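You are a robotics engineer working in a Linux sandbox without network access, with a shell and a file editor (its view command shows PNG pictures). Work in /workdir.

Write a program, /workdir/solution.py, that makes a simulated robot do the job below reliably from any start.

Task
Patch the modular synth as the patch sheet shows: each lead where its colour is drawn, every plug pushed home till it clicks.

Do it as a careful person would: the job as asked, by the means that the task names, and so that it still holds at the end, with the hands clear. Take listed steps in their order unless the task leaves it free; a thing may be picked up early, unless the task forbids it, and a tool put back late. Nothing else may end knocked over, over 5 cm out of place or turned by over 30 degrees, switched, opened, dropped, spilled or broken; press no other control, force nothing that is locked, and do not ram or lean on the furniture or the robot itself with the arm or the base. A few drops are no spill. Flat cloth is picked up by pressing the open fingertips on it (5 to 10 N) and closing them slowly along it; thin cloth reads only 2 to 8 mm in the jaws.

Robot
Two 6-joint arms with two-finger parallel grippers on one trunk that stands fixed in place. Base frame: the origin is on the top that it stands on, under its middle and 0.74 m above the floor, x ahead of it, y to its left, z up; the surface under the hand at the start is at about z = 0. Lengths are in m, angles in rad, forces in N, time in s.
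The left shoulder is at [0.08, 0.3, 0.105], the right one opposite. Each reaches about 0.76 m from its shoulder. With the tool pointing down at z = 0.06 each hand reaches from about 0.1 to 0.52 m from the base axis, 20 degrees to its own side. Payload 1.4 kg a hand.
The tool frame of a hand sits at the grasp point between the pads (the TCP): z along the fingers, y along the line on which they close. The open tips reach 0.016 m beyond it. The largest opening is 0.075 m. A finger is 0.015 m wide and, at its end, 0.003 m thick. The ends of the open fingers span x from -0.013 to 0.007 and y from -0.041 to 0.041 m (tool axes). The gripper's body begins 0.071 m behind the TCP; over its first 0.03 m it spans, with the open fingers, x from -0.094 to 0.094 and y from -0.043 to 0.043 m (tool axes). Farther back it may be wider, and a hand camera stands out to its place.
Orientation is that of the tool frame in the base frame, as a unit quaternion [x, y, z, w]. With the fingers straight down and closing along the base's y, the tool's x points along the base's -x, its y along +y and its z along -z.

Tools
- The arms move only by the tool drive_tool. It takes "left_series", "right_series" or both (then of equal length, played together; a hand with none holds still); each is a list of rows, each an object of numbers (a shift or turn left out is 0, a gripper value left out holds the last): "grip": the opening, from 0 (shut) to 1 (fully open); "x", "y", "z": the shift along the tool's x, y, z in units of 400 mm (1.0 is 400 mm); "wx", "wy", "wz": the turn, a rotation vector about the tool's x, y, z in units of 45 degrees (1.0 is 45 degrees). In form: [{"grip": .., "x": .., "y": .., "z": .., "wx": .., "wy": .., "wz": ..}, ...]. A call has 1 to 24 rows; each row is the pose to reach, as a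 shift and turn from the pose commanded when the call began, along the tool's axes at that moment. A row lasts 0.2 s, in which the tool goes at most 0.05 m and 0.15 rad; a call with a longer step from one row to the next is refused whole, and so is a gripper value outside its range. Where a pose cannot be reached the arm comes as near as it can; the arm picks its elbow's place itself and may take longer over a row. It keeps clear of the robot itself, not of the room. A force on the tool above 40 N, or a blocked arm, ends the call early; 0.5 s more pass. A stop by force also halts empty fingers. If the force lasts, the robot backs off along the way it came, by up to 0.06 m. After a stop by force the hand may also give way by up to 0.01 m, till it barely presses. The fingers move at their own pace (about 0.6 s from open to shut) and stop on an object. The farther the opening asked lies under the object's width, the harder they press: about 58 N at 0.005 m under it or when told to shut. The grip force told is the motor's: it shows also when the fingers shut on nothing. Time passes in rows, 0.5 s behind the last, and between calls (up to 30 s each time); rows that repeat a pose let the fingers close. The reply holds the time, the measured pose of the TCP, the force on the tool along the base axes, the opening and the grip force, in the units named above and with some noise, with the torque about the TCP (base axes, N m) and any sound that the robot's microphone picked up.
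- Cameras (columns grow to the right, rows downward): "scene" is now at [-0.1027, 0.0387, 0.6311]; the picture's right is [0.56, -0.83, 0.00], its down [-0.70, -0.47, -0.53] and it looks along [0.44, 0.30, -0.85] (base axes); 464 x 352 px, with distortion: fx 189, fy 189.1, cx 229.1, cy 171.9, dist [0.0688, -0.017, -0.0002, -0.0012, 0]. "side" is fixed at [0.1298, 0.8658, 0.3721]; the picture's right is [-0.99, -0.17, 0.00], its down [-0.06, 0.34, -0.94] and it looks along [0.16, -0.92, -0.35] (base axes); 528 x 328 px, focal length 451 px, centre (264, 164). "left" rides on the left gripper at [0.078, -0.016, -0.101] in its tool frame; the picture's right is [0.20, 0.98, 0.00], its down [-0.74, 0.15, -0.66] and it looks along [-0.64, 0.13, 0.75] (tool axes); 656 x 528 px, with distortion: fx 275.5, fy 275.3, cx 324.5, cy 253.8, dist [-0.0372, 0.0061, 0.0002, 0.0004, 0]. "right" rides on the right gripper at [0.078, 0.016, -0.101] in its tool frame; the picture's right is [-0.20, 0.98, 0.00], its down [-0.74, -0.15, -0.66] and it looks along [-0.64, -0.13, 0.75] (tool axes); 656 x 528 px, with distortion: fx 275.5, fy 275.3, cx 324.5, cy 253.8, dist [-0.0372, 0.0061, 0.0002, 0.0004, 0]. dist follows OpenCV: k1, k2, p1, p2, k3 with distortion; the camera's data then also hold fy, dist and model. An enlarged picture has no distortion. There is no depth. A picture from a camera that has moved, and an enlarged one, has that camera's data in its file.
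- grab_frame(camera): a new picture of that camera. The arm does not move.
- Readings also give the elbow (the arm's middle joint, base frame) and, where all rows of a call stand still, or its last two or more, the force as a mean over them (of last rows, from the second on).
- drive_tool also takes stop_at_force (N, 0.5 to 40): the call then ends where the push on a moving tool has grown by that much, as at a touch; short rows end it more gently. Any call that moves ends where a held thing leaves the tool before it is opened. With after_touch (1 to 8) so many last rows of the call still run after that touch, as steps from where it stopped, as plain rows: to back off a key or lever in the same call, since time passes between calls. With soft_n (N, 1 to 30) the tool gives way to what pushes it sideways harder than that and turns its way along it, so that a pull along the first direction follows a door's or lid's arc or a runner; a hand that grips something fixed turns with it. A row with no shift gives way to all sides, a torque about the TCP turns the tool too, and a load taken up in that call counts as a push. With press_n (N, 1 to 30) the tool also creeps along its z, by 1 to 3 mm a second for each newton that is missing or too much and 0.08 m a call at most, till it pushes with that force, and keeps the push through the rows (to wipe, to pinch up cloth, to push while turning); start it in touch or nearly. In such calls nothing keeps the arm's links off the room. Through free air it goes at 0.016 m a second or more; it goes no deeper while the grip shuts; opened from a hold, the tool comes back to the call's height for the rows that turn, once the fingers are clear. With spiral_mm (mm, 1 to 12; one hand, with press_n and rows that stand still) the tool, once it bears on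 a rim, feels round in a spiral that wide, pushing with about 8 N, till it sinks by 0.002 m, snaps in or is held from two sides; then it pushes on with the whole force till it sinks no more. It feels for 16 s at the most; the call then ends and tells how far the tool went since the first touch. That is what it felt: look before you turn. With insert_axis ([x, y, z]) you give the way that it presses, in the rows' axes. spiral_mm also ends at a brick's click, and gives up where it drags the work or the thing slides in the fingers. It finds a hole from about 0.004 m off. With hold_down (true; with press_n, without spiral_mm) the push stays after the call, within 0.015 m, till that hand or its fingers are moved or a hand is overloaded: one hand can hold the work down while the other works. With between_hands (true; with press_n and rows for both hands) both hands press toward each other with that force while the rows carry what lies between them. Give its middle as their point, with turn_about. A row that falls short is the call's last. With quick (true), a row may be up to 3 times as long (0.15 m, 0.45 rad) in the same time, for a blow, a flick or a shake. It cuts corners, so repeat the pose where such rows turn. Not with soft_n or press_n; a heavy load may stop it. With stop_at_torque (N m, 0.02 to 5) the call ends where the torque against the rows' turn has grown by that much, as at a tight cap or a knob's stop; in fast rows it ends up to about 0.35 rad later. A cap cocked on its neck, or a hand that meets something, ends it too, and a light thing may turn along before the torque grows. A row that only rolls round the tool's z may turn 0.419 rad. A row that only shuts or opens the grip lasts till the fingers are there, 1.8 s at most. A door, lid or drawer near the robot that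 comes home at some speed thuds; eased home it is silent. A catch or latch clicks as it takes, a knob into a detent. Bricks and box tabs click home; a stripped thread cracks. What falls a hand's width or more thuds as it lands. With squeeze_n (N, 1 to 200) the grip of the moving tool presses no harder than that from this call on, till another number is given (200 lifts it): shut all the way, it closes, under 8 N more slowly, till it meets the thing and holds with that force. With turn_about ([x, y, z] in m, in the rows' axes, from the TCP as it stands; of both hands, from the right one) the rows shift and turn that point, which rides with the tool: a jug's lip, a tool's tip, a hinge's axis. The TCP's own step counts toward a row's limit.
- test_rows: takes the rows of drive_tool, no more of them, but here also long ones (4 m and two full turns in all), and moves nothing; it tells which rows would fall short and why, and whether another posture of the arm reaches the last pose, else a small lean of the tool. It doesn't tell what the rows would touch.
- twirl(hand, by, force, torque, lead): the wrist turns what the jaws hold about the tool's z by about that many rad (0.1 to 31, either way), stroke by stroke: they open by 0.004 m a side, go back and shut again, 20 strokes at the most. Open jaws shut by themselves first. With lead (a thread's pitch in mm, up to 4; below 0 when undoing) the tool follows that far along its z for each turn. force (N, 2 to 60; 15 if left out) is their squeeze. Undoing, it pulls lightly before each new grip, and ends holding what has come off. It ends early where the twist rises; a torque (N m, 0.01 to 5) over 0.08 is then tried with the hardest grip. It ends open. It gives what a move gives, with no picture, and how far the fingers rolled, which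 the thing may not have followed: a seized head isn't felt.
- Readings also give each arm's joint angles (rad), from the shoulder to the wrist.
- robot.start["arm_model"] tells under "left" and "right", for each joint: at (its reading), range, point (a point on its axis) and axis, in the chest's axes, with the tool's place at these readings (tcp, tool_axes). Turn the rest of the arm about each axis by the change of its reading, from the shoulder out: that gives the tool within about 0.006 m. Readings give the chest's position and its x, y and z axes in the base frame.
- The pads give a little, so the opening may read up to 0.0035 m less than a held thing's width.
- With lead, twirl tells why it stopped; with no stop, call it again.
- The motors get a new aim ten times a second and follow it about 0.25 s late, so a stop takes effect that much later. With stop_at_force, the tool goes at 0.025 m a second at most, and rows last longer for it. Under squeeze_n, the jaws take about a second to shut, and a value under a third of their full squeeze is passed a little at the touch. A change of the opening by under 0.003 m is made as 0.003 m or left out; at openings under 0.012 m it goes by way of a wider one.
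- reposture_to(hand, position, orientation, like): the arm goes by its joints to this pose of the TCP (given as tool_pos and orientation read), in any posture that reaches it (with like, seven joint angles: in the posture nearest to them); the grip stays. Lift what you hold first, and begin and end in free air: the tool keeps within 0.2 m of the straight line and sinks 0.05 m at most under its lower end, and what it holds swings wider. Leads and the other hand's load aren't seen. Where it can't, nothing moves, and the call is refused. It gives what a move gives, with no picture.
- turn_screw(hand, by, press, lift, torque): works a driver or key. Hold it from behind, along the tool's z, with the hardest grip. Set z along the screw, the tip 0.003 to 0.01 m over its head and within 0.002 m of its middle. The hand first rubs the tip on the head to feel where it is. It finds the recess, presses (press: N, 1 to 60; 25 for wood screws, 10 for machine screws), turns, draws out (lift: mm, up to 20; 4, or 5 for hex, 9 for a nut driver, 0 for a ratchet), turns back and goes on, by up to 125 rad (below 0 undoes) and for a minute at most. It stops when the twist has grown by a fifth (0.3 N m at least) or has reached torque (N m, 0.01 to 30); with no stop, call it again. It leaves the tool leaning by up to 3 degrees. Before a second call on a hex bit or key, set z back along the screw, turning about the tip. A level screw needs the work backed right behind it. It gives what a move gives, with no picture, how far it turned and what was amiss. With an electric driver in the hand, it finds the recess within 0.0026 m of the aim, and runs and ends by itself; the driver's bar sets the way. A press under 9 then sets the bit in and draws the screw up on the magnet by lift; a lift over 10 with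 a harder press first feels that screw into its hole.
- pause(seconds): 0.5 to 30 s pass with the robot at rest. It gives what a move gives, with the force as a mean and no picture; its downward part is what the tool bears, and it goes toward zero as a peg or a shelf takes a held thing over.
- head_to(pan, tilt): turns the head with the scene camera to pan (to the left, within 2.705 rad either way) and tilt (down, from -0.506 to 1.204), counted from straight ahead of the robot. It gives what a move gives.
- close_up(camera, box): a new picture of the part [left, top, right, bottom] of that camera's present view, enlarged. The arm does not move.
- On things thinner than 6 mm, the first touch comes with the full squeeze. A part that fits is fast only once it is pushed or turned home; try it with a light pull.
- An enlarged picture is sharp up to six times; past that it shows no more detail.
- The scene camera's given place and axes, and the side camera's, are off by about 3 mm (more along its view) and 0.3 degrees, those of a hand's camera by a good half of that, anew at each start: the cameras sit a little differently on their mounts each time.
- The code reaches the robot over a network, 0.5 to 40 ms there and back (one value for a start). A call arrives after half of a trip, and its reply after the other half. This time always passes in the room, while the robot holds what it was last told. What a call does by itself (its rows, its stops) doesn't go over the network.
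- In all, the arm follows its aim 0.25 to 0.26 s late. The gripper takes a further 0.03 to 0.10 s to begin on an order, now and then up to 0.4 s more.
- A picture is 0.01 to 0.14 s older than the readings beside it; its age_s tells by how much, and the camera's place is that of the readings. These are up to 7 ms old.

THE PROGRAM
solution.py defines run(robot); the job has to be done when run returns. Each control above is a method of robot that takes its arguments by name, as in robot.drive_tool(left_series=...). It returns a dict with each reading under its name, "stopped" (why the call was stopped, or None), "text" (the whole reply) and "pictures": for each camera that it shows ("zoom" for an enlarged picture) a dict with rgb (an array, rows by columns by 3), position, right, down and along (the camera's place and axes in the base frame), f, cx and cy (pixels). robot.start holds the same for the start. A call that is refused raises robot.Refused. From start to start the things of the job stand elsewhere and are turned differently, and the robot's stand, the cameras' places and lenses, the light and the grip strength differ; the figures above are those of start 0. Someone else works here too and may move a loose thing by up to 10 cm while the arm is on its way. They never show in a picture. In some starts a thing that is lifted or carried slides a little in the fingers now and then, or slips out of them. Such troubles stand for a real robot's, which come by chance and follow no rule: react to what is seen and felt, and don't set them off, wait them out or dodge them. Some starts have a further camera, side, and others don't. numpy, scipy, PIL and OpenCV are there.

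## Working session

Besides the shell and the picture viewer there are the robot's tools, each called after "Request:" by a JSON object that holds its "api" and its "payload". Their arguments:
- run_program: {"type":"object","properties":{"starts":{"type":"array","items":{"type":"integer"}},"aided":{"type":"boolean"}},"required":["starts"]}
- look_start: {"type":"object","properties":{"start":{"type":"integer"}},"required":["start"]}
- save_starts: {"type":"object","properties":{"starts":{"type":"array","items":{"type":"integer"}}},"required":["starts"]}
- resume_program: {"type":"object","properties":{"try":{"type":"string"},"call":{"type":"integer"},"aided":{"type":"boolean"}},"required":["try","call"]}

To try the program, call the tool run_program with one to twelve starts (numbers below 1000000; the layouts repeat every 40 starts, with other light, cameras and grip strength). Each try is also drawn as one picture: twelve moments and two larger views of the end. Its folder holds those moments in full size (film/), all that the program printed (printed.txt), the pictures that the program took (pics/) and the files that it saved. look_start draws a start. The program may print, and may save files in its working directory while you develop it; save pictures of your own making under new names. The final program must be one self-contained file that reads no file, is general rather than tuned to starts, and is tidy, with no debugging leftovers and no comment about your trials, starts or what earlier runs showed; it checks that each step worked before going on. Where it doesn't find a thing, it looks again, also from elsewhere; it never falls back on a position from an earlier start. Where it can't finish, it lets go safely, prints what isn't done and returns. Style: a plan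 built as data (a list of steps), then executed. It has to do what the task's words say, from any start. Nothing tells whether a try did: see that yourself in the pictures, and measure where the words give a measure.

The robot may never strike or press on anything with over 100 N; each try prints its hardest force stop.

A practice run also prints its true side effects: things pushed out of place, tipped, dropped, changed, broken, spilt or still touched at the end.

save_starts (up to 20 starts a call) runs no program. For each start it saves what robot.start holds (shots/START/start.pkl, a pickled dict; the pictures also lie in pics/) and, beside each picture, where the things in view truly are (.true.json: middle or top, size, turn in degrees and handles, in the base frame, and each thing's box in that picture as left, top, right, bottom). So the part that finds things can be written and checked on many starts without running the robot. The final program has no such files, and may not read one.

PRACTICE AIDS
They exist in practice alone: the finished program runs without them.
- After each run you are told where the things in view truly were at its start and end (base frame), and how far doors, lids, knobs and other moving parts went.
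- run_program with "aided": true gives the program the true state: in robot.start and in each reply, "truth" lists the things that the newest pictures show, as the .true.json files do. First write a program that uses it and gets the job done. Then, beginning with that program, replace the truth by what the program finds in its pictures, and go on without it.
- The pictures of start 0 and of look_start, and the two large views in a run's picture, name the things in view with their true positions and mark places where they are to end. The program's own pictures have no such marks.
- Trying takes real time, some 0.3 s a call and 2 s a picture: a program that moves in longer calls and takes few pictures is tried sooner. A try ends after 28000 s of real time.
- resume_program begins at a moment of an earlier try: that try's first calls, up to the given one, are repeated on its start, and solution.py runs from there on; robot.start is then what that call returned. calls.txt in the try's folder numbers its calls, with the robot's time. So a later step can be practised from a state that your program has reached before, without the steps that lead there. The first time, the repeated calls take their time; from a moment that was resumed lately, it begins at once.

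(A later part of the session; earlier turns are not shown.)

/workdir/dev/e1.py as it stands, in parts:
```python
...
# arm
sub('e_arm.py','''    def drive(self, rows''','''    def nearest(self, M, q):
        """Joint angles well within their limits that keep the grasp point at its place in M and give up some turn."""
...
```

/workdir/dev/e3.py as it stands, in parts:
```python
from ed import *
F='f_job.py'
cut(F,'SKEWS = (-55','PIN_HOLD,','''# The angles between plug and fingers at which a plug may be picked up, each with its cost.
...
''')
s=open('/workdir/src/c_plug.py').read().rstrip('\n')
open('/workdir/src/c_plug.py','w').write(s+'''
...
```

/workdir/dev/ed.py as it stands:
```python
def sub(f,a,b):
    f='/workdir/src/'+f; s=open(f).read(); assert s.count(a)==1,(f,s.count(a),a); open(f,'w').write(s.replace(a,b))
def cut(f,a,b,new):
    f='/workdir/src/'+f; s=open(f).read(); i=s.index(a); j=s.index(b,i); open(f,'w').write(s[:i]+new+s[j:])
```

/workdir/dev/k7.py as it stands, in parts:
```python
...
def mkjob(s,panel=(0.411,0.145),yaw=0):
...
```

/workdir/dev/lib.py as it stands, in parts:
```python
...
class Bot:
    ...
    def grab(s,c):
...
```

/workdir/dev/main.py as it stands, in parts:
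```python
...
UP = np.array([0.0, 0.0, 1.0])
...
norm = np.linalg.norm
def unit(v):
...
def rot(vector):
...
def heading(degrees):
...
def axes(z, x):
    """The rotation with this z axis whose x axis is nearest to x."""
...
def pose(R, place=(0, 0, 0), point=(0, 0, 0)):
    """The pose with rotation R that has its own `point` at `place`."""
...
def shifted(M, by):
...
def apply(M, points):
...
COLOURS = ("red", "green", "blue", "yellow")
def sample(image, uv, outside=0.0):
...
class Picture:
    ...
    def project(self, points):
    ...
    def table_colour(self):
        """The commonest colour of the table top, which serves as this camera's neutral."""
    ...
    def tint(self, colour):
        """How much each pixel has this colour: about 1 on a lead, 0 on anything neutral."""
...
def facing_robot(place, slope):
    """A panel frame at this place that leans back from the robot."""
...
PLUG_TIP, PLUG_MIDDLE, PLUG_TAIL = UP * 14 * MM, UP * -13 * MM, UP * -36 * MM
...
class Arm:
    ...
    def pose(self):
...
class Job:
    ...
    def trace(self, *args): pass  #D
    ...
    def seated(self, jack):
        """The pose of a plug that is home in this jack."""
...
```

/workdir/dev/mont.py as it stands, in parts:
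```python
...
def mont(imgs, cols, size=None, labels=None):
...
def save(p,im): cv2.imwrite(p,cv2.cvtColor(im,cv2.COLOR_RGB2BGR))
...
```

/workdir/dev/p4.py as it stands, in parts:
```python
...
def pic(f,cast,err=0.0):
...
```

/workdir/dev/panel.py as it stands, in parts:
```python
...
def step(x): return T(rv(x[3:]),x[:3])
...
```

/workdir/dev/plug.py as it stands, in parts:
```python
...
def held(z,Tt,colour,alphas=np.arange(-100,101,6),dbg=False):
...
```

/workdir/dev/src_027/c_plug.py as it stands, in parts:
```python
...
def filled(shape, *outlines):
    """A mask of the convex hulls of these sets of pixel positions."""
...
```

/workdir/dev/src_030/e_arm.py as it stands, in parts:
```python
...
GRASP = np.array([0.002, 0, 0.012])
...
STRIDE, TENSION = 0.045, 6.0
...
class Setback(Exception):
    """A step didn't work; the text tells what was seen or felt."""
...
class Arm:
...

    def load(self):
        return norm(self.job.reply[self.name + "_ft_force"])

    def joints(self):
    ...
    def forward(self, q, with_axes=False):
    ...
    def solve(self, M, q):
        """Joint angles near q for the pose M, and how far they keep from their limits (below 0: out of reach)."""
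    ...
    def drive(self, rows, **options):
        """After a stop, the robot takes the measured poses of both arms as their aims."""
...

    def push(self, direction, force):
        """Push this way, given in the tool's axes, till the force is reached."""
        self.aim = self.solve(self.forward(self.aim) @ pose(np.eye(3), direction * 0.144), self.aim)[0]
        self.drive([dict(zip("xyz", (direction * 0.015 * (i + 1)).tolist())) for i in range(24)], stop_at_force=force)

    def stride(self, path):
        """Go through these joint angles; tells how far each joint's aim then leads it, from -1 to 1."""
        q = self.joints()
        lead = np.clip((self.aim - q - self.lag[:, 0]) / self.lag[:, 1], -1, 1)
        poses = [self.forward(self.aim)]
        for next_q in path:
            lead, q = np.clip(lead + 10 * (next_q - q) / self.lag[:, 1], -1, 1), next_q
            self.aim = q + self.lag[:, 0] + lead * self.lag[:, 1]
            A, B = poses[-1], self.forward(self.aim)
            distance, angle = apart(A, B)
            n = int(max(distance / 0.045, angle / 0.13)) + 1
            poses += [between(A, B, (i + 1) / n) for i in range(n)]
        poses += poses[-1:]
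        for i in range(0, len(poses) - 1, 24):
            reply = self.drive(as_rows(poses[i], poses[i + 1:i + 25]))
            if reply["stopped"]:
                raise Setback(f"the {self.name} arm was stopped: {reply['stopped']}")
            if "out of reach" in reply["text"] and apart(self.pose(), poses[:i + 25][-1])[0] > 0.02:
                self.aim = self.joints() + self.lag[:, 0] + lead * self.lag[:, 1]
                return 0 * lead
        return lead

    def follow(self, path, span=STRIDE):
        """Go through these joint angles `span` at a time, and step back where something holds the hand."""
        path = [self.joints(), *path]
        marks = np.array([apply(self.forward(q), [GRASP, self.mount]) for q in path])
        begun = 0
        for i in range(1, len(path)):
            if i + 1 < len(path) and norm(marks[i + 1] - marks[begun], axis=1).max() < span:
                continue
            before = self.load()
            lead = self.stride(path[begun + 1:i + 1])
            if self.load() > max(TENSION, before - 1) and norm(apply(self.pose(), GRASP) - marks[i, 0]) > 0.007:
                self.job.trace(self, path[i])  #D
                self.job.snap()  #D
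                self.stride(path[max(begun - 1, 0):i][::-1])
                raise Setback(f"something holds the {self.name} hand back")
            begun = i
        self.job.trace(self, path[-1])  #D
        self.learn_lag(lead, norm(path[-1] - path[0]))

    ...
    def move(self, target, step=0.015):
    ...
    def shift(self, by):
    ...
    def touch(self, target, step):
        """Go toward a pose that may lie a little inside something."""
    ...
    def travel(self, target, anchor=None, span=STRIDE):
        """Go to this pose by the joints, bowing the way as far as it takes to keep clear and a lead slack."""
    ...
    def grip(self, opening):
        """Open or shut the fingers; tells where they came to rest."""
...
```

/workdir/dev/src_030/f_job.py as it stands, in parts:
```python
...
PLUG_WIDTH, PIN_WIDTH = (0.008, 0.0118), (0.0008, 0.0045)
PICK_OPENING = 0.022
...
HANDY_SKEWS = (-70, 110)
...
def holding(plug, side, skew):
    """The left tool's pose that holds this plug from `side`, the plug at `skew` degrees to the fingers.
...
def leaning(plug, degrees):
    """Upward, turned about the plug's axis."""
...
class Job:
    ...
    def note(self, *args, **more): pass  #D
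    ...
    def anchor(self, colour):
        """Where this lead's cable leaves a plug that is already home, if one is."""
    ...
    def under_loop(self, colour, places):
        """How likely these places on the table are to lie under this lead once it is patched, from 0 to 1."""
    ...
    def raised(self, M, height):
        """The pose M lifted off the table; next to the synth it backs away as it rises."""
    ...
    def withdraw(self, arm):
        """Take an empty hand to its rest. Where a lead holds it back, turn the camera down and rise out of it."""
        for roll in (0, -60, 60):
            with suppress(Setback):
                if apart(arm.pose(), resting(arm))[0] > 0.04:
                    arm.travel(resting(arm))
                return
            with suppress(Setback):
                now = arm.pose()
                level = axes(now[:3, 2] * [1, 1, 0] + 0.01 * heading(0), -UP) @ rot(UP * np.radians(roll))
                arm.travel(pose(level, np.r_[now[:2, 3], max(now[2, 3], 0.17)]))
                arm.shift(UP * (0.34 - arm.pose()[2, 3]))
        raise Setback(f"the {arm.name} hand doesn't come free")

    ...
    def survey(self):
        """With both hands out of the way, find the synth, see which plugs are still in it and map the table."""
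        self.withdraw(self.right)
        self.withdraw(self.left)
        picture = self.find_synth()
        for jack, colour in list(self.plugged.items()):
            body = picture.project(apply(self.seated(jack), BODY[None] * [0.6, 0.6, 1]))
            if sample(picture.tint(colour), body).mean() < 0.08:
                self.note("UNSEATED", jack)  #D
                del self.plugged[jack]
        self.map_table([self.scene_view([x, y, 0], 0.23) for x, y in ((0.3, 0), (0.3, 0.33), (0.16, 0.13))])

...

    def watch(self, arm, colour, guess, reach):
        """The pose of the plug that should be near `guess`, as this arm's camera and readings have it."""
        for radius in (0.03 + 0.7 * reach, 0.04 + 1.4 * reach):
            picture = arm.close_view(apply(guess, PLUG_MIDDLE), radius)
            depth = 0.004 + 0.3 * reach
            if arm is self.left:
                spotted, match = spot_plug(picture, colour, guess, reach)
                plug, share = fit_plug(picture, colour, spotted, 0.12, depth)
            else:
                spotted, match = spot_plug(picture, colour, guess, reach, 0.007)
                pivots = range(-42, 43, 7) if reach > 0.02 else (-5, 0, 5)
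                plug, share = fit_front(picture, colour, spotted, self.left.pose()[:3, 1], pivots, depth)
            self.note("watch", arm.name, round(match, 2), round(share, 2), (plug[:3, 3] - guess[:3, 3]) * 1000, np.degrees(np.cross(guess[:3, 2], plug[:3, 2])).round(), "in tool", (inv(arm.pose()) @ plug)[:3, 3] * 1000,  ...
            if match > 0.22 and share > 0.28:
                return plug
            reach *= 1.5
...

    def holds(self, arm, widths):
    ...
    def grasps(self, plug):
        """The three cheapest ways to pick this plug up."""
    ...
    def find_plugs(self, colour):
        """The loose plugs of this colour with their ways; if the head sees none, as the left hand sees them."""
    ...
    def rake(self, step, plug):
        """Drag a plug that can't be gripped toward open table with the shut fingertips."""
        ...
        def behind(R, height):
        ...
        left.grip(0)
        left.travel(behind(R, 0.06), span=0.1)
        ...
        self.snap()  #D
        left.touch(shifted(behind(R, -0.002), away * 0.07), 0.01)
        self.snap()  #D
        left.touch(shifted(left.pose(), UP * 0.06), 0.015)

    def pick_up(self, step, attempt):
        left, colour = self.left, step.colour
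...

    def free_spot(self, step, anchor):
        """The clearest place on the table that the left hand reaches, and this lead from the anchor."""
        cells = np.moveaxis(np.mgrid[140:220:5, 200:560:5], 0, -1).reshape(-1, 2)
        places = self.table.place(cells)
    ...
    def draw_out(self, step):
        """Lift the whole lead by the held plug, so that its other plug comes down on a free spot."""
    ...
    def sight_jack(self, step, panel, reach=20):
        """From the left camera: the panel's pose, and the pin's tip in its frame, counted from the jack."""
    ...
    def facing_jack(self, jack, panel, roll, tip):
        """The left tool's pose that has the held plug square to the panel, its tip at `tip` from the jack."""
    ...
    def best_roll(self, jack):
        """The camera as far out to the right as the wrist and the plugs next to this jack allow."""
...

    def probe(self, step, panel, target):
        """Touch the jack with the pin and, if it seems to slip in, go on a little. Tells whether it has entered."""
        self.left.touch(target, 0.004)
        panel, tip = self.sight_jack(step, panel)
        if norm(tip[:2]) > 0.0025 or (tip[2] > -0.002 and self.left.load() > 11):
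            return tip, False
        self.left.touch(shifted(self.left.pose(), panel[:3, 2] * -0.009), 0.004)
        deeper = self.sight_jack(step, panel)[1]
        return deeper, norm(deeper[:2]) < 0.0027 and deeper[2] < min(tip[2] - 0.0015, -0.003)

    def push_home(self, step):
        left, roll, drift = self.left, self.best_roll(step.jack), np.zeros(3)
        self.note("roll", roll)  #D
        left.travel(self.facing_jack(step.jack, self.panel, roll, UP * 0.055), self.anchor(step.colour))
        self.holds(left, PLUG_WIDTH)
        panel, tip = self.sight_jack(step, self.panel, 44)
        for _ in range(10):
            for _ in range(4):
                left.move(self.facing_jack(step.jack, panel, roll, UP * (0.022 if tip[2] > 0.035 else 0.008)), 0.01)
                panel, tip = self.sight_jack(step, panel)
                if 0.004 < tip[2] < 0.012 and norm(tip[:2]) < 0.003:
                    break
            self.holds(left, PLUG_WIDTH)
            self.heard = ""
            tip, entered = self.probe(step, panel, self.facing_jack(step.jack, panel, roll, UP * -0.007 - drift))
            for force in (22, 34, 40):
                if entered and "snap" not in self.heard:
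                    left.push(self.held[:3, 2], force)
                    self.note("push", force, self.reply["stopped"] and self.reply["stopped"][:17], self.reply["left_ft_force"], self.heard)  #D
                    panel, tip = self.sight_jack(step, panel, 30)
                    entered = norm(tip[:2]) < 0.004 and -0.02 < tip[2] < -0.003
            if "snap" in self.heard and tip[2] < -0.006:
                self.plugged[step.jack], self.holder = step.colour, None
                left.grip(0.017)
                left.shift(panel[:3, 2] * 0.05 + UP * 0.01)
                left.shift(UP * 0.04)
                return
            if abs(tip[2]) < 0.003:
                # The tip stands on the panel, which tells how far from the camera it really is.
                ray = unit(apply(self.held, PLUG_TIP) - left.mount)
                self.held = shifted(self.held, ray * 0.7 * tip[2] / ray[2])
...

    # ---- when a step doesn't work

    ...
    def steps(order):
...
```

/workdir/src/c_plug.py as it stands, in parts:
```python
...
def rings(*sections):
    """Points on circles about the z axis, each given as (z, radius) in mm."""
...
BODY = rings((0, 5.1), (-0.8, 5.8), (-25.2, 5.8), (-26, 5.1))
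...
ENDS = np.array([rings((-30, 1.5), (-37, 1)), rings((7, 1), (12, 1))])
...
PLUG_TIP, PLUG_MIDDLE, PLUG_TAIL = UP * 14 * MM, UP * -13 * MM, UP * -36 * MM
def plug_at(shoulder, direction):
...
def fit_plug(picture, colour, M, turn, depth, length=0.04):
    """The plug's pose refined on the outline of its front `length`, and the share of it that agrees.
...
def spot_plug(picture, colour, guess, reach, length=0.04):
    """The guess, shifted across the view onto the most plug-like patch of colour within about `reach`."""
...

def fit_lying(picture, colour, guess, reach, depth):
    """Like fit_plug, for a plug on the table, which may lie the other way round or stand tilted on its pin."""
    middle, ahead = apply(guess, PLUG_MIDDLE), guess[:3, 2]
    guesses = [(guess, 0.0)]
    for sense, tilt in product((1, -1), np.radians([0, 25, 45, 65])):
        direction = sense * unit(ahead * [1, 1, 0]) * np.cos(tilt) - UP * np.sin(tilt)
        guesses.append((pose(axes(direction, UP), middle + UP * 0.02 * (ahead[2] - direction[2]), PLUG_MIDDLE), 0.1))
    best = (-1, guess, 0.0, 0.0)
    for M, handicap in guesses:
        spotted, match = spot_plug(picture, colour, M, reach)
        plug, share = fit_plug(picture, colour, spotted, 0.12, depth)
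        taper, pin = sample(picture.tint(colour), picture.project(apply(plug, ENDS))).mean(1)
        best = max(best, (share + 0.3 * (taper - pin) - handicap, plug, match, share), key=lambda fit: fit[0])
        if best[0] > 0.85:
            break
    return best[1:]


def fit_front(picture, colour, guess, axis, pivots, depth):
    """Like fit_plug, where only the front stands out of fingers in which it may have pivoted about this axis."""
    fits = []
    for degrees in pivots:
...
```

```bash
cd /workdir/dev; cat > l1.py <<'EOF'
from p4 import *
from multiprocessing import Pool
import time
def thumb(f): return cv2.resize(cv2.imread(f),(32,26),interpolation=cv2.INTER_AREA).astype(float)
def one(d):
    out=[]; raws=sorted(glob.glob(d+'/pics/*_zoom.png')); T=np.array([thumb(f) for f in raws])
    cast=pic(d+'/pics/000_left.png',1.0).table_colour()
    L=open(d+'/trace.txt').read().split('\n'); pend=None
    for l in L:
        if ' plugs ' in l:
            pend=(l.split('plugs ')[1].split()[0],[(np.array(a.split(','),float),float(b)) for a,b in re.findall(r'\(\(\[([^\]]*)\]\), \(([-\d.]+)\)',l)])
        elif pend and pend[1] and 'watch left' in l:
            i=re.search(r'<(\d+)>',l)[1]; f=raws[abs(T-thumb(f'{d}/dbg/{i}.jpg')).mean((1,2,3)).argmin()]
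            p=pic(f,cast); c=pend[0]
            G=min((plug_at(np.r_[xy,PLUG_RADIUS],heading(h)) for xy,h in pend[1]),key=lambda M:norm(p.project(apply(M,PLUG_MIDDLE))-p.size/2))
            s0=fit_plug(p,c,spot_plug(p,c,G,0.025)[0],0.12,0.0115)[1]
            t=time.time(); M,m,s=fit_lying(p,c,G,0.025,0.0115); t=time.time()-t
            im=p.rgb.astype(np.uint8).copy()
            for part in (BODY,TAPER,rings((0,1.75),(13,1.75))): cv2.polylines(im,[cv2.convexHull(p.project(apply(M,part)).astype(np.int32))],True,(255,0,255),2)
            out.append((d.split('start')[1]+':'+i,round(s0,2),round(s,2),round(m,2),int(np.degrees(np.arccos(np.clip(M[:3,2]@G[:3,2],-1,1)))),int(np.degrees(np.arcsin(-M[2,2]))),round(apply(M,PLUG_MIDDLE)[2]*1000),round(t,1),im)); pend=None
    return out
if __name__=='__main__':
    R=sum(Pool(8).map(one,sorted(sum((glob.glob(f'/workdir/runs/{r}_start*') for r in sys.argv[1:]),[]))),[])
    sel=[r for r in R if r[1]!=r[2] or r[2]<0.6]; print(len(R))
    for r in sel: print(*r[:-1])
    save('v/a.png',mont([r[-1] for r in sel[:20]],5,(360,290),[r[0] for r in sel[:20]]))
EOF
python3 l1.py 027 029 030
```

```text
228
1:151 0.38 0.38 0.57 3 0 8 1.0
1:199 0.31 0.62 0.57 103 76 27 1.1
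1:211 0.36 0.36 0.45 1 0 21 1.0
2:223 0.0 0.0 -1.72 0 0 52 1.1
4:286 0.38 0.76 0.62 25 22 14 1.0
5:148 0.76 0.71 0.66 176 -3 -2 1.0
5:158 0.0 0.0 0.05 0 0 11 1.1
5:169 0.0 0.0 0.01 0 0 7 1.1
5:179 0.0 0.0 0.01 0 0 7 1.0
45:047 0.54 0.67 0.68 24 23 11 1.0
49:021 0.23 0.23 0.24 21 5 0 0.9
49:071 0.31 0.31 0.36 11 1 11 0.6
49:116 0.35 0.66 0.51 155 22 11 0.3
65:021 0.26 0.99 0.5 20 17 10 0.3
81:029 0.87 0.76 0.62 169 -9 10 0.3
81:177 0.07 0.31 0.05 139 23 47 0.2
81:186 0.36 0.38 0.52 178 1 7 0.2
81:193 0.03 0.27 0.24 109 70 22 0.2
81:201 0.03 0.27 0.16 120 56 12 0.2
81:209 0.16 0.09 0.31 175 3 5 0.2
81:216 0.02 0.32 0.09 107 72 23 0.2
81:224 0.17 0.17 0.32 6 -4 21 0.2
81:230 0.37 0.3 0.39 46 45 28 0.2
```

View /workdir/dev/v/a.png

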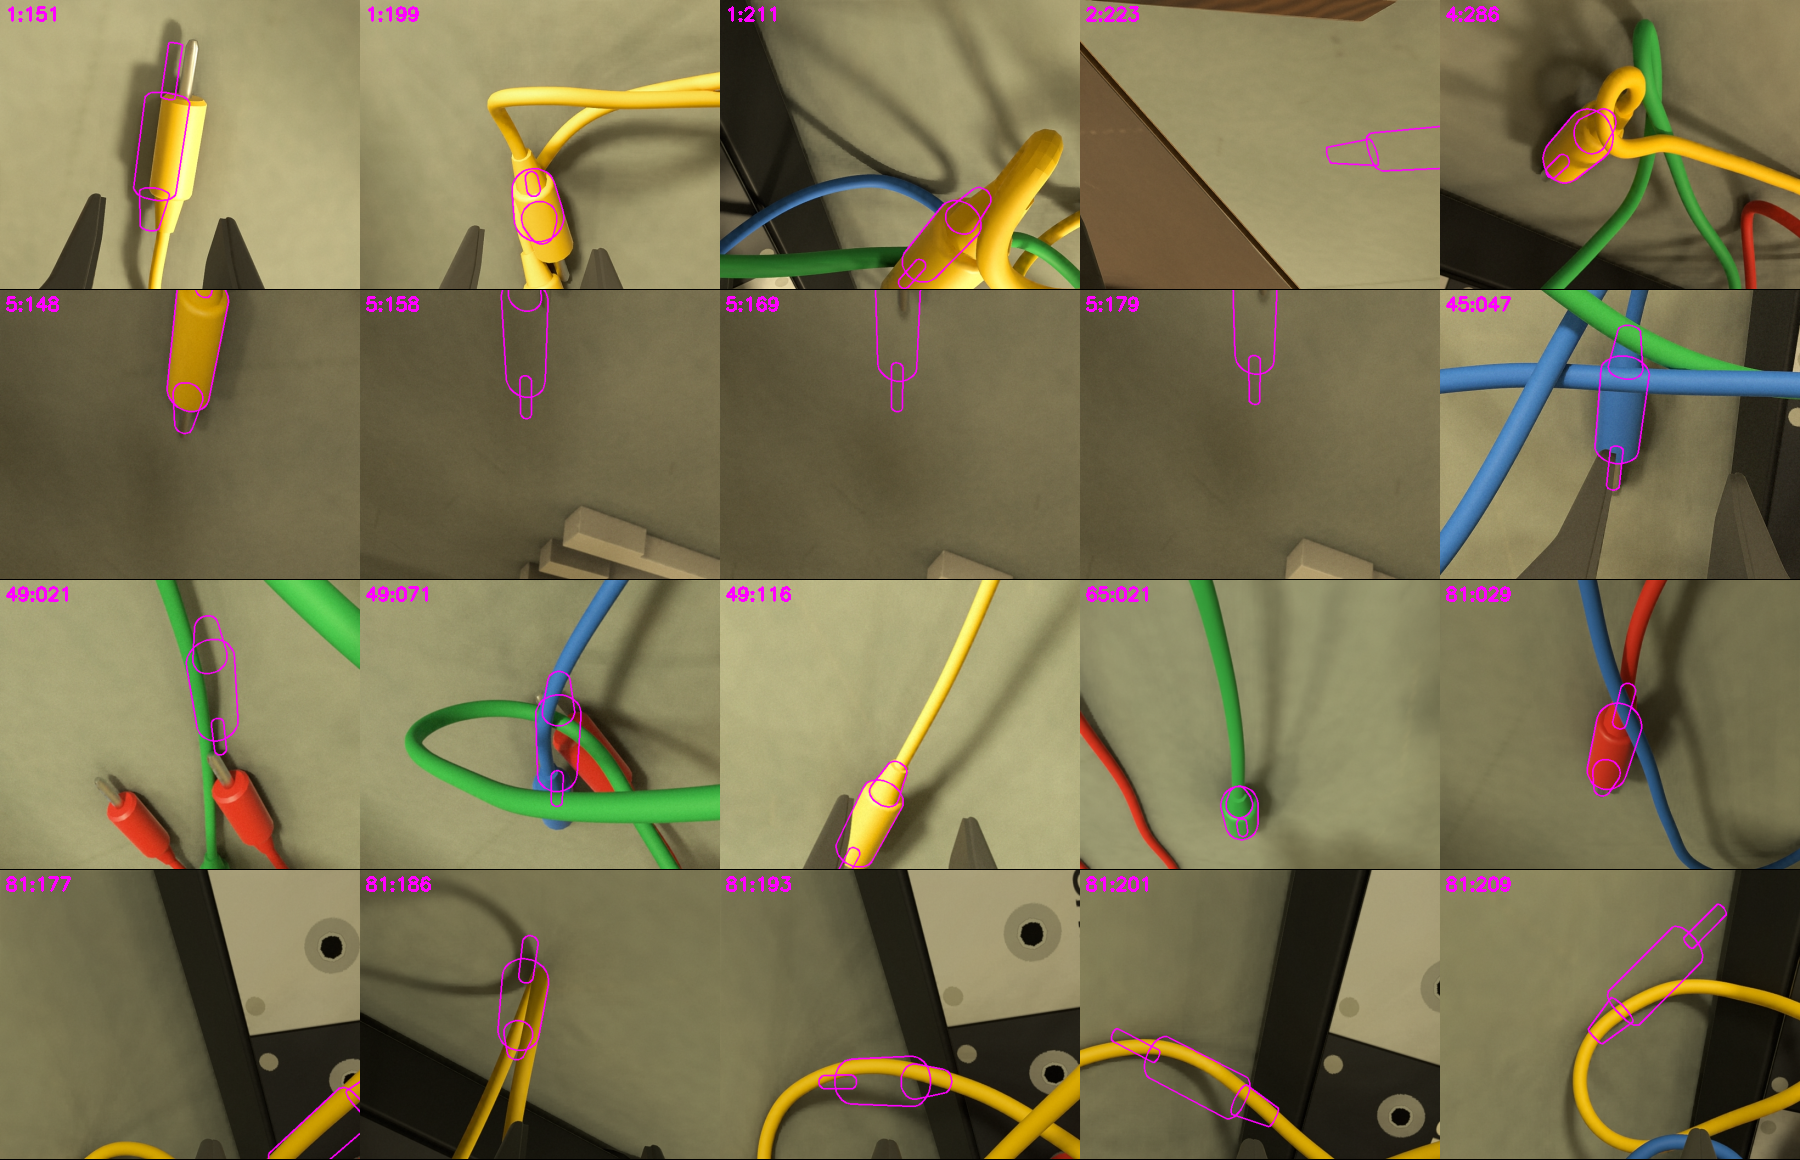

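```bash
cd /workdir/dev; python3 - <<'EOF'
from ed import *
cut('c_plug.py','def fit_lying(','def fit_front(','''def fit_lying(picture, colour, guess, reach, depth):
    """Like fit_plug, for a plug on the table, which may lie the other way round or stand tilted on its pin."""
    middle, ahead = apply(guess, PLUG_MIDDLE), guess[:3, 2]
    guesses = [(guess, 0.0)]
    for sense, tilt in product((1, -1), np.radians([0, 25, 45, 65])):
        direction = sense * unit(ahead * [1, 1, 0]) * np.cos(tilt) - UP * np.sin(tilt)
        place = middle + UP * 0.02 * (ahead[2] - direction[2])
        guesses.append((pose(axes(direction, UP), place, PLUG_MIDDLE), 0.1 if sense > 0 else 0.2))
    fits = []
    for M, handicap in guesses:
        spotted, match = spot_plug(picture, colour, M, reach)
        plug, share = fit_plug(picture, colour, spotted, 0.12, depth)
        beyond = 1 - filled(picture.grey.shape, picture.project(apply(plug, BODY)))
        taper, pin = sample(picture.tint(colour) * beyond, picture.project(apply(plug, ENDS))).mean(1)
        fits.append((share + 0.3 * (taper - pin) - handicap, plug, match, share))
        if fits[-1][0] > 0.85:
            break
    return max(fits, key=lambda fit: fit[0])[1:]


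''')
EOF
python3 build.py; python3 l1.py 027 029 030 | tr '\n' ';'
cat > u1.py <<'EOF'
from l1 import *
def two(d):
    out=[]; raws=sorted(glob.glob(d+'/pics/*_zoom.png')); T=np.array([thumb(f) for f in raws])
    cast=pic(d+'/pics/000_scene.png',1.0).table_colour(); j=mkjob(0); done={}; cur=None
    for l in open(d+'/trace.txt').read().split('\n'):
        if 'STEP' in l: cur=re.search(r"colour='(\w+)', jack='([\w ]+)'",l).groups()
        if 'heard: snap' in l: done[cur[1]]=cur[0]
        if 'panel at' in l:
            i=re.search(r'<(\d+)>',l)[1]; p=pic(raws[abs(T-thumb(f'{d}/dbg/{i}.jpg')).mean((1,2,3)).argmin()],cast)
            m=re.search(r'panel at \[(.*?)\] ([-\d.]+)',l); place=np.array(m[1].split(),float)
            j.panel=pose(rot(UP*np.radians(float(m[2])))@facing_robot(place,45)[:3,:3],place)
            for jack,c in zip(("sequencer pitch","oscillator pitch","oscillator pulse","filter in","filter cutoff","wobbler sine","filter out","output in"),"yellow yellow red red blue blue green green".split()):
                uv=p.project(apply(j.seated(jack),BODY[None]*[0.6,0.6,1])); t={k:sample(p.tint(k),uv).mean() for k in COLOURS}
                out.append((jack in done,t[c],sum(t.values()),d[-11:]+':'+i,jack))
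    return out
R=sum(Pool(8).map(two,sorted(glob.glob('/workdir/runs/029_start*')+glob.glob('/workdir/runs/030_start*'))),[])
for s in (True,False):
    X=[r for r in R if r[0]==s]; print('\nseated' if s else 'empty',len(X),'own',np.percentile([r[1] for r in X],[0,1,5,50,95,99,100]),'all',np.percentile([r[2] for r in X],[0,1,5,50,75,95,100]))
print(sorted([(round(float(r[1]),2),round(float(r[2]),2),r[3],r[4]) for r in R if r[0]])[:8])
EOF
python3 u1.py
```

```text
228;1:151 0.38 0.38 0.57 3 0 8 1.1;1:199 0.31 0.31 0.48 10 0 17 1.1;1:211 0.36 0.36 0.45 1 0 21 1.1;2:223 0.0 0.0 -1.72 0 0 52 1.1;4:286 0.38 0.76 0.62 25 22 14 1.1;5:158 0.0 0.0 0.05 0 0 11 1.1;5:169 0.0 0.0 0.01 0 0 7 1.0;5:179 0.0 0.0 0.01 0 0 7 1.0;45:047 0.54 0.54 0.77 3 1 8 1.2;49:021 0.23 0.23 0.24 21 5 0 0.9;49:071 0.31 0.31 0.36 11 1 11 0.6;49:116 0.35 0.66 0.51 155 22 11 0.4;65:021 0.26 0.99 0.5 20 17 10 0.3;81:177 0.07 0.3 0.11 33 28 47 0.2;81:186 0.36 0.38 0.52 178 1 7 0.2;81:193 0.03 0.27 0.24 109 70 22 0.2;81:201 0.03 0.27 0.16 120 56 12 0.2;81:209 0.16 0.1 0.3 26 26 8 0.2;81:216 0.02 0.32 0.09 107 72 23 0.2;81:224 0.17 0.17 0.32 6 -4 21 0.2;81:230 0.37 0.3 0.39 46 45 28 0.2;
seated 990 own [0.084 0.192 0.356 0.737 0.939 0.971 0.98 ] all [0.425 0.487 0.553 0.738 0.856 1.237 1.29 ]
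empty 882 own [0.    0.    0.    0.004 0.074 0.901 0.943] all [0.01  0.012 0.019 0.055 0.075 0.128 1.23 ]
[(0.08, 0.52, '030_start51:096', 'filter out'), (0.13, 0.51, '030_start81:198', 'filter out'), (0.14, 0.48, '030_start65:073', 'output in'), (0.14, 0.53, '029_start41:161', 'filter in'), (0.15, 0.51, '030_start81:199', 'filter out'), (0.15, 0.52, '030_start81:191', 'filter out'), (0.16, 0.48, '030_start47:150', 'filter out'), (0.17, 0.54, '029_start41:162', 'filter in')]
```

```bash
cd /workdir/dev; python3 - <<'EOF'
from ed import *
sub('f_job.py','''        for jack, colour in list(self.plugged.items()):
            body = picture.project(apply(self.seated(jack), BODY[None] * [0.6, 0.6, 1]))
            if sample(picture.tint(colour), body).mean() < 0.08:
''','''        for jack in list(self.plugged):
            body = picture.project(apply(self.seated(jack), BODY[None] * [0.6, 0.6, 1]))
            if sum(sample(picture.tint(colour), body).mean() for colour in COLOURS) < 0.26:
''')
sub('f_job.py','''    def watch(self, arm, colour, guess, reach):
''','''    def watch(self, arm, colour, guess, reach):
''')
sub('f_job.py','''            if arm is self.left:
                spotted, match = spot_plug(picture, colour, guess, reach)
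''','''            if self.holder is None:
                plug, match, share = fit_lying(picture, colour, guess, reach, depth)
            elif arm is self.left:
                spotted, match = spot_plug(picture, colour, guess, reach)
''')
cut('f_job.py','    def pick_up(self, step, attempt):','    def free_spot(','''    def grab(self, colour, plug, way):
        """Steer the left hand down onto this plug by its camera, shut it and lift the plug."""
        left = self.left

        def above(height):
            M = holding(plug, leaning(plug, way.lean), way.skew)
            return self.raised(shifted(M, unit(np.cross(UP, plug[:3, 2])) * way.offset), height)

        left.grip(PICK_OPENING)
        left.travel(above(0.06), span=1)
        mapped, plug = plug, self.watch(left, colour, plug, 0.025)
        if plug[:3, 2] @ mapped[:3, 2] < 0.85:
            way, *_ = self.grasps(plug_at(apply(mapped, PLUG_MIDDLE) - plug[:3, :3] @ PLUG_MIDDLE, plug[:3, 2])) + [way]
            self.note("other way", way)  #D
            left.travel(above(0.06))
            plug = self.watch(left, colour, plug, 0.015)
        for _ in range(3):
            left.move(above(0.018))
            plug = self.watch(left, colour, plug, 0.008)
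            if norm((apply(left.pose(), GRASP) - apply(above(0), GRASP))[:2]) < 0.006:
                break
        left.touch(above(-0.002), 0.007)
        short = (apply(left.pose(), GRASP) - apply(above(0), GRASP))[2]
        if short > 0.003 and left.force()[2] < 5:
            left.touch(above(-0.002 - short), 0.004)
        left.grip(0)
        self.held, self.skew = inv(left.pose()) @ plug, way.skew
        self.held[1, 3] = 0
        self.holds(left, PLUG_WIDTH)
        self.holder = left
        left.move(self.raised(left.pose(), 0.06))
        self.holds(left, PLUG_WIDTH)

    def pick_up(self, step, attempt):
        plugs = self.find_plugs(step.colour)
        choices = sorted((way.cost + 4 * (0.35 - plug[0, 3]) + 0.15 * rank, way, k)
                         for k, (plug, ways) in enumerate(plugs) for rank, way in enumerate(ways))
        if not choices:
            self.rake(step, plugs[0][0])
            raise Setback("the plug lay where it can't be gripped and has been raked out first")
        choices = [choice for choice in choices if choice[0] < choices[0][0] + 0.5]
        _, way, k = choices[attempt % len(choices)]
        self.grab(step.colour, plugs.pop(k)[0], way)
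        if not HANDY_SKEWS[0] < self.skew < HANDY_SKEWS[1]:
            raise Setback("the plug lay awkwardly and goes to a freer place first")
        stays_handy = any(ways and ways[0].cost + sum(self.under_loop(c, other[:3, 3]) for c in step.loops) < 0.8
                          for other, ways in plugs)
        if self.anchor(step.colour) is None and not stays_handy:
            self.draw_out(step)

''')
sub('f_job.py','np.mgrid[140:220:5, 200:560:5]','np.mgrid[140:220:5, 275:560:5]')
cut('f_job.py','    def probe(self, step, panel, target):','    # ---- when a step doesn','''    def probe(self, step, panel, target):
        """Touch the jack with the pin and feel on by steps. Tells where the tip is, and whether it has entered."""
        left = self.left
        left.touch(target, 0.004)
        panel, tip = self.sight_jack(step, panel)
        enough = np.clip(tip[2] - 0.0015, -0.0055, -0.003)
        for depth in (0.009, 0.016):
            if norm(tip[:2]) > 0.0025 or (tip[2] > -0.002 and left.load() > 11):
                break
            left.touch(shifted(left.pose(), panel[:3, 2] * -depth), 0.004)
            panel, tip = self.sight_jack(step, panel)
            if norm(tip[:2]) < 0.0027 and tip[2] < enough:
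                return tip, True
        return tip, False

    def regrip(self):
        """Let go of a plug that sticks in its jack, so that it settles straight, and take it anew."""
        self.left.grip(0.016)
        self.left.grip(0)
        self.holds(self.left, PLUG_WIDTH)

    def press(self, step, panel):
        """Push the entered plug harder and harder till it clicks. Tells where its tip is then."""
        left = self.left
        for force in (22, 26, 32, 38):
            left.push(self.held[:3, 2] * 0.144, force)
            self.note("push", force, self.reply["stopped"] and self.reply["stopped"][:17], self.reply["left_ft_force"], self.heard)  #D
            panel, tip = self.sight_jack(step, panel, 30)
            if "snap" in self.heard or norm(tip[:2]) > 0.004 or not -0.02 < tip[2] < -0.003:
                break
            if tip[2] < -0.008:
                self.regrip()
        return tip

    def back_off(self, step, panel, tip):
        """Take the pin off the panel or, with a pull too light to drag the synth, out of the jack."""
        for _ in range(4):
            if tip[2] > -0.006 or not self.left.push(self.held[:3, 2] * -0.024, 8):
                self.left.touch(shifted(self.left.pose(), panel[:3, 2] * (0.012 - 3 * np.clip(tip[2], -0.003, 0))), 0.01)
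                return True
            tip = self.sight_jack(step, panel)[1]
            if tip[2] < -0.008:
                self.regrip()
        return False

    def push_home(self, step):
        left, roll, drift = self.left, self.best_roll(step.jack), np.zeros(3)
        self.note("roll", roll)  #D
        left.travel(self.facing_jack(step.jack, self.panel, roll, UP * 0.055), self.anchor(step.colour))
        self.holds(left, PLUG_WIDTH)
        panel, tip = self.sight_jack(step, self.panel, 44)
        for _ in range(12):
            for _ in range(4):
                left.move(self.facing_jack(step.jack, panel, roll, UP * (0.022 if tip[2] > 0.035 else 0.008)), 0.01)
                panel, tip = self.sight_jack(step, panel)
                if 0.004 < tip[2] < 0.012 and norm(tip[:2]) < 0.003:
                    break
            self.holds(left, PLUG_WIDTH)
            self.heard = ""
            tip, entered = self.probe(step, panel, self.facing_jack(step.jack, panel, roll, UP * -0.007 - drift))
            for _ in range(3):
                if entered and "snap" not in self.heard:
                    tip = self.press(step, panel)
                if "snap" in self.heard and tip[2] < -0.006:
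                    self.plugged[step.jack], self.holder = step.colour, None
                    left.grip(0.017)
                    left.shift(panel[:3, 2] * 0.05 + UP * 0.01)
                    left.shift(UP * 0.04)
                    return
                if self.back_off(step, panel, tip):
                    break
            if abs(tip[2]) < 0.003:
                # The tip stood on the panel, which tells how far from the camera it really is.
                ray = unit(apply(self.held, PLUG_TIP) - left.mount)
                self.held = shifted(self.held, ray * 0.7 * tip[2] / ray[2])
                drift = np.clip(drift + 0.45 * tip * [1, 1, 0], -0.005, 0.005)
            if tip[2] < -0.018:
                raise Setback("the plug has slid in the fingers")
            tip = UP * 0.012
        raise Setback("the plug didn't click")

''')
cut('e_arm.py','    def push(self, direction, force):','    def stride(','''    def push(self, by, force):
        """Go this way, given in the tool's axes, or only till the force is reached. Tells whether it was."""
        n = round(norm(by) / 0.006)
        self.aim = self.solve(self.forward(self.aim) @ pose(np.eye(3), by), self.aim)[0]
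        rows = [dict(zip("xyz", (by / 0.4 * (i + 1) / n).tolist())) for i in range(n)]
        return bool(self.drive(rows, stop_at_force=force)["stopped"])

''')
sub('e_arm.py','''    def load(self):
        return norm(self.job.reply[self.name + "_ft_force"])
''','''    def force(self):
        return np.array(self.job.reply[self.name + "_ft_force"])

    def load(self):
        return norm(self.force())
''')
sub('e_arm.py','''            if self.load() > max(TENSION, before - 1) and norm(apply(self.pose(), GRASP) - marks[i, 0]) > 0.007:
''','''            deflection = apply(self.pose(), GRASP) - marks[i, 0]
            if self.load() > max(TENSION, before - 1) and deflection @ unit(self.force()) > 0.007:
''')
EOF
grep -n "holder" ../src/f_job.py
```

```text
74:        self.holder = None
215:            if self.holder is None:
335:        self.holder = left
398:                self.holder, self.held = arm, held
529:                    self.plugged[step.jack], self.holder = step.colour, None
570:        holder, self.holder = self.holder, None
571:        for arm in sorted((self.right, self.left), key=lambda arm: arm is holder):
575:                if arm is holder and arm.opening() > PIN_WIDTH[0]:
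```

```bash
cd /workdir/dev; python3 - <<'EOF'
from ed import *
cut('f_job.py','    def back_off(self, step, panel, tip):','    # ---- when a step doesn','''    def back_off(self, step, panel, tip):
        """Take the pin off the panel or, with a pull too light to drag the synth, out of the jack."""
        left = self.left
        for _ in range(5):
            if tip[2] > -0.006 or not left.push(self.held[:3, 2] * -0.024, 8):
                left.touch(shifted(left.pose(), panel[:3, 2] * (0.012 - 3 * np.clip(tip[2], -0.003, 0))), 0.01)
                return
            tip = self.sight_jack(step, panel, 30)[1]
            if tip[2] < -0.008:
                self.regrip()
        raise Setback("the plug sticks in the jack without having clicked")

    def push_home(self, step):
        left, roll, drift = self.left, self.best_roll(step.jack), np.zeros(3)
        self.note("roll", roll)  #D
        left.travel(self.facing_jack(step.jack, self.panel, roll, UP * 0.055), self.anchor(step.colour))
        self.holds(left, PLUG_WIDTH)
        panel, tip = self.sight_jack(step, self.panel, 44)
        for _ in range(12):
            for _ in range(4):
                left.move(self.facing_jack(step.jack, panel, roll, UP * (0.022 if tip[2] > 0.035 else 0.008)), 0.01)
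                panel, tip = self.sight_jack(step, panel)
                if 0.004 < tip[2] < 0.012 and norm(tip[:2]) < 0.003:
                    break
            self.holds(left, PLUG_WIDTH)
            self.heard = ""
            tip, entered = self.probe(step, panel, self.facing_jack(step.jack, panel, roll, UP * -0.007 - drift))
            if entered and "snap" not in self.heard:
                tip = self.press(step, panel)
            if "snap" in self.heard and tip[2] < -0.006:
                self.plugged[step.jack], self.holder = step.colour, None
                left.grip(0.017)
                left.shift(panel[:3, 2] * 0.05 + UP * 0.01)
                left.shift(UP * 0.04)
                return
            self.back_off(step, panel, tip)
            if abs(tip[2]) < 0.003:
                # The tip stood on the panel, which tells how far from the camera it really is.
                ray = unit(apply(self.held, PLUG_TIP) - left.mount)
                self.held = shifted(self.held, ray * 0.7 * tip[2] / ray[2])
                drift = np.clip(drift + 0.45 * tip * [1, 1, 0], -0.005, 0.005)
            if tip[2] < -0.018:
                raise Setback("the plug has slid in the fingers")
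            tip = UP * 0.012
        raise Setback("the plug didn't click")

''')
sub('f_job.py','''        left.touch(shifted(behind(R, -0.002), away * 0.07), 0.01)
''','''        with suppress(Setback):
            left.move(shifted(behind(R, -0.002), away * 0.07), 0.01)
''')
EOF
python3 build.py dev; python3 -m pyflakes ../solution.py 2>/dev/null | head; python3 -c "import ast;ast.parse(open('/workdir/solution.py').read())"
```

```text
(no output)
```

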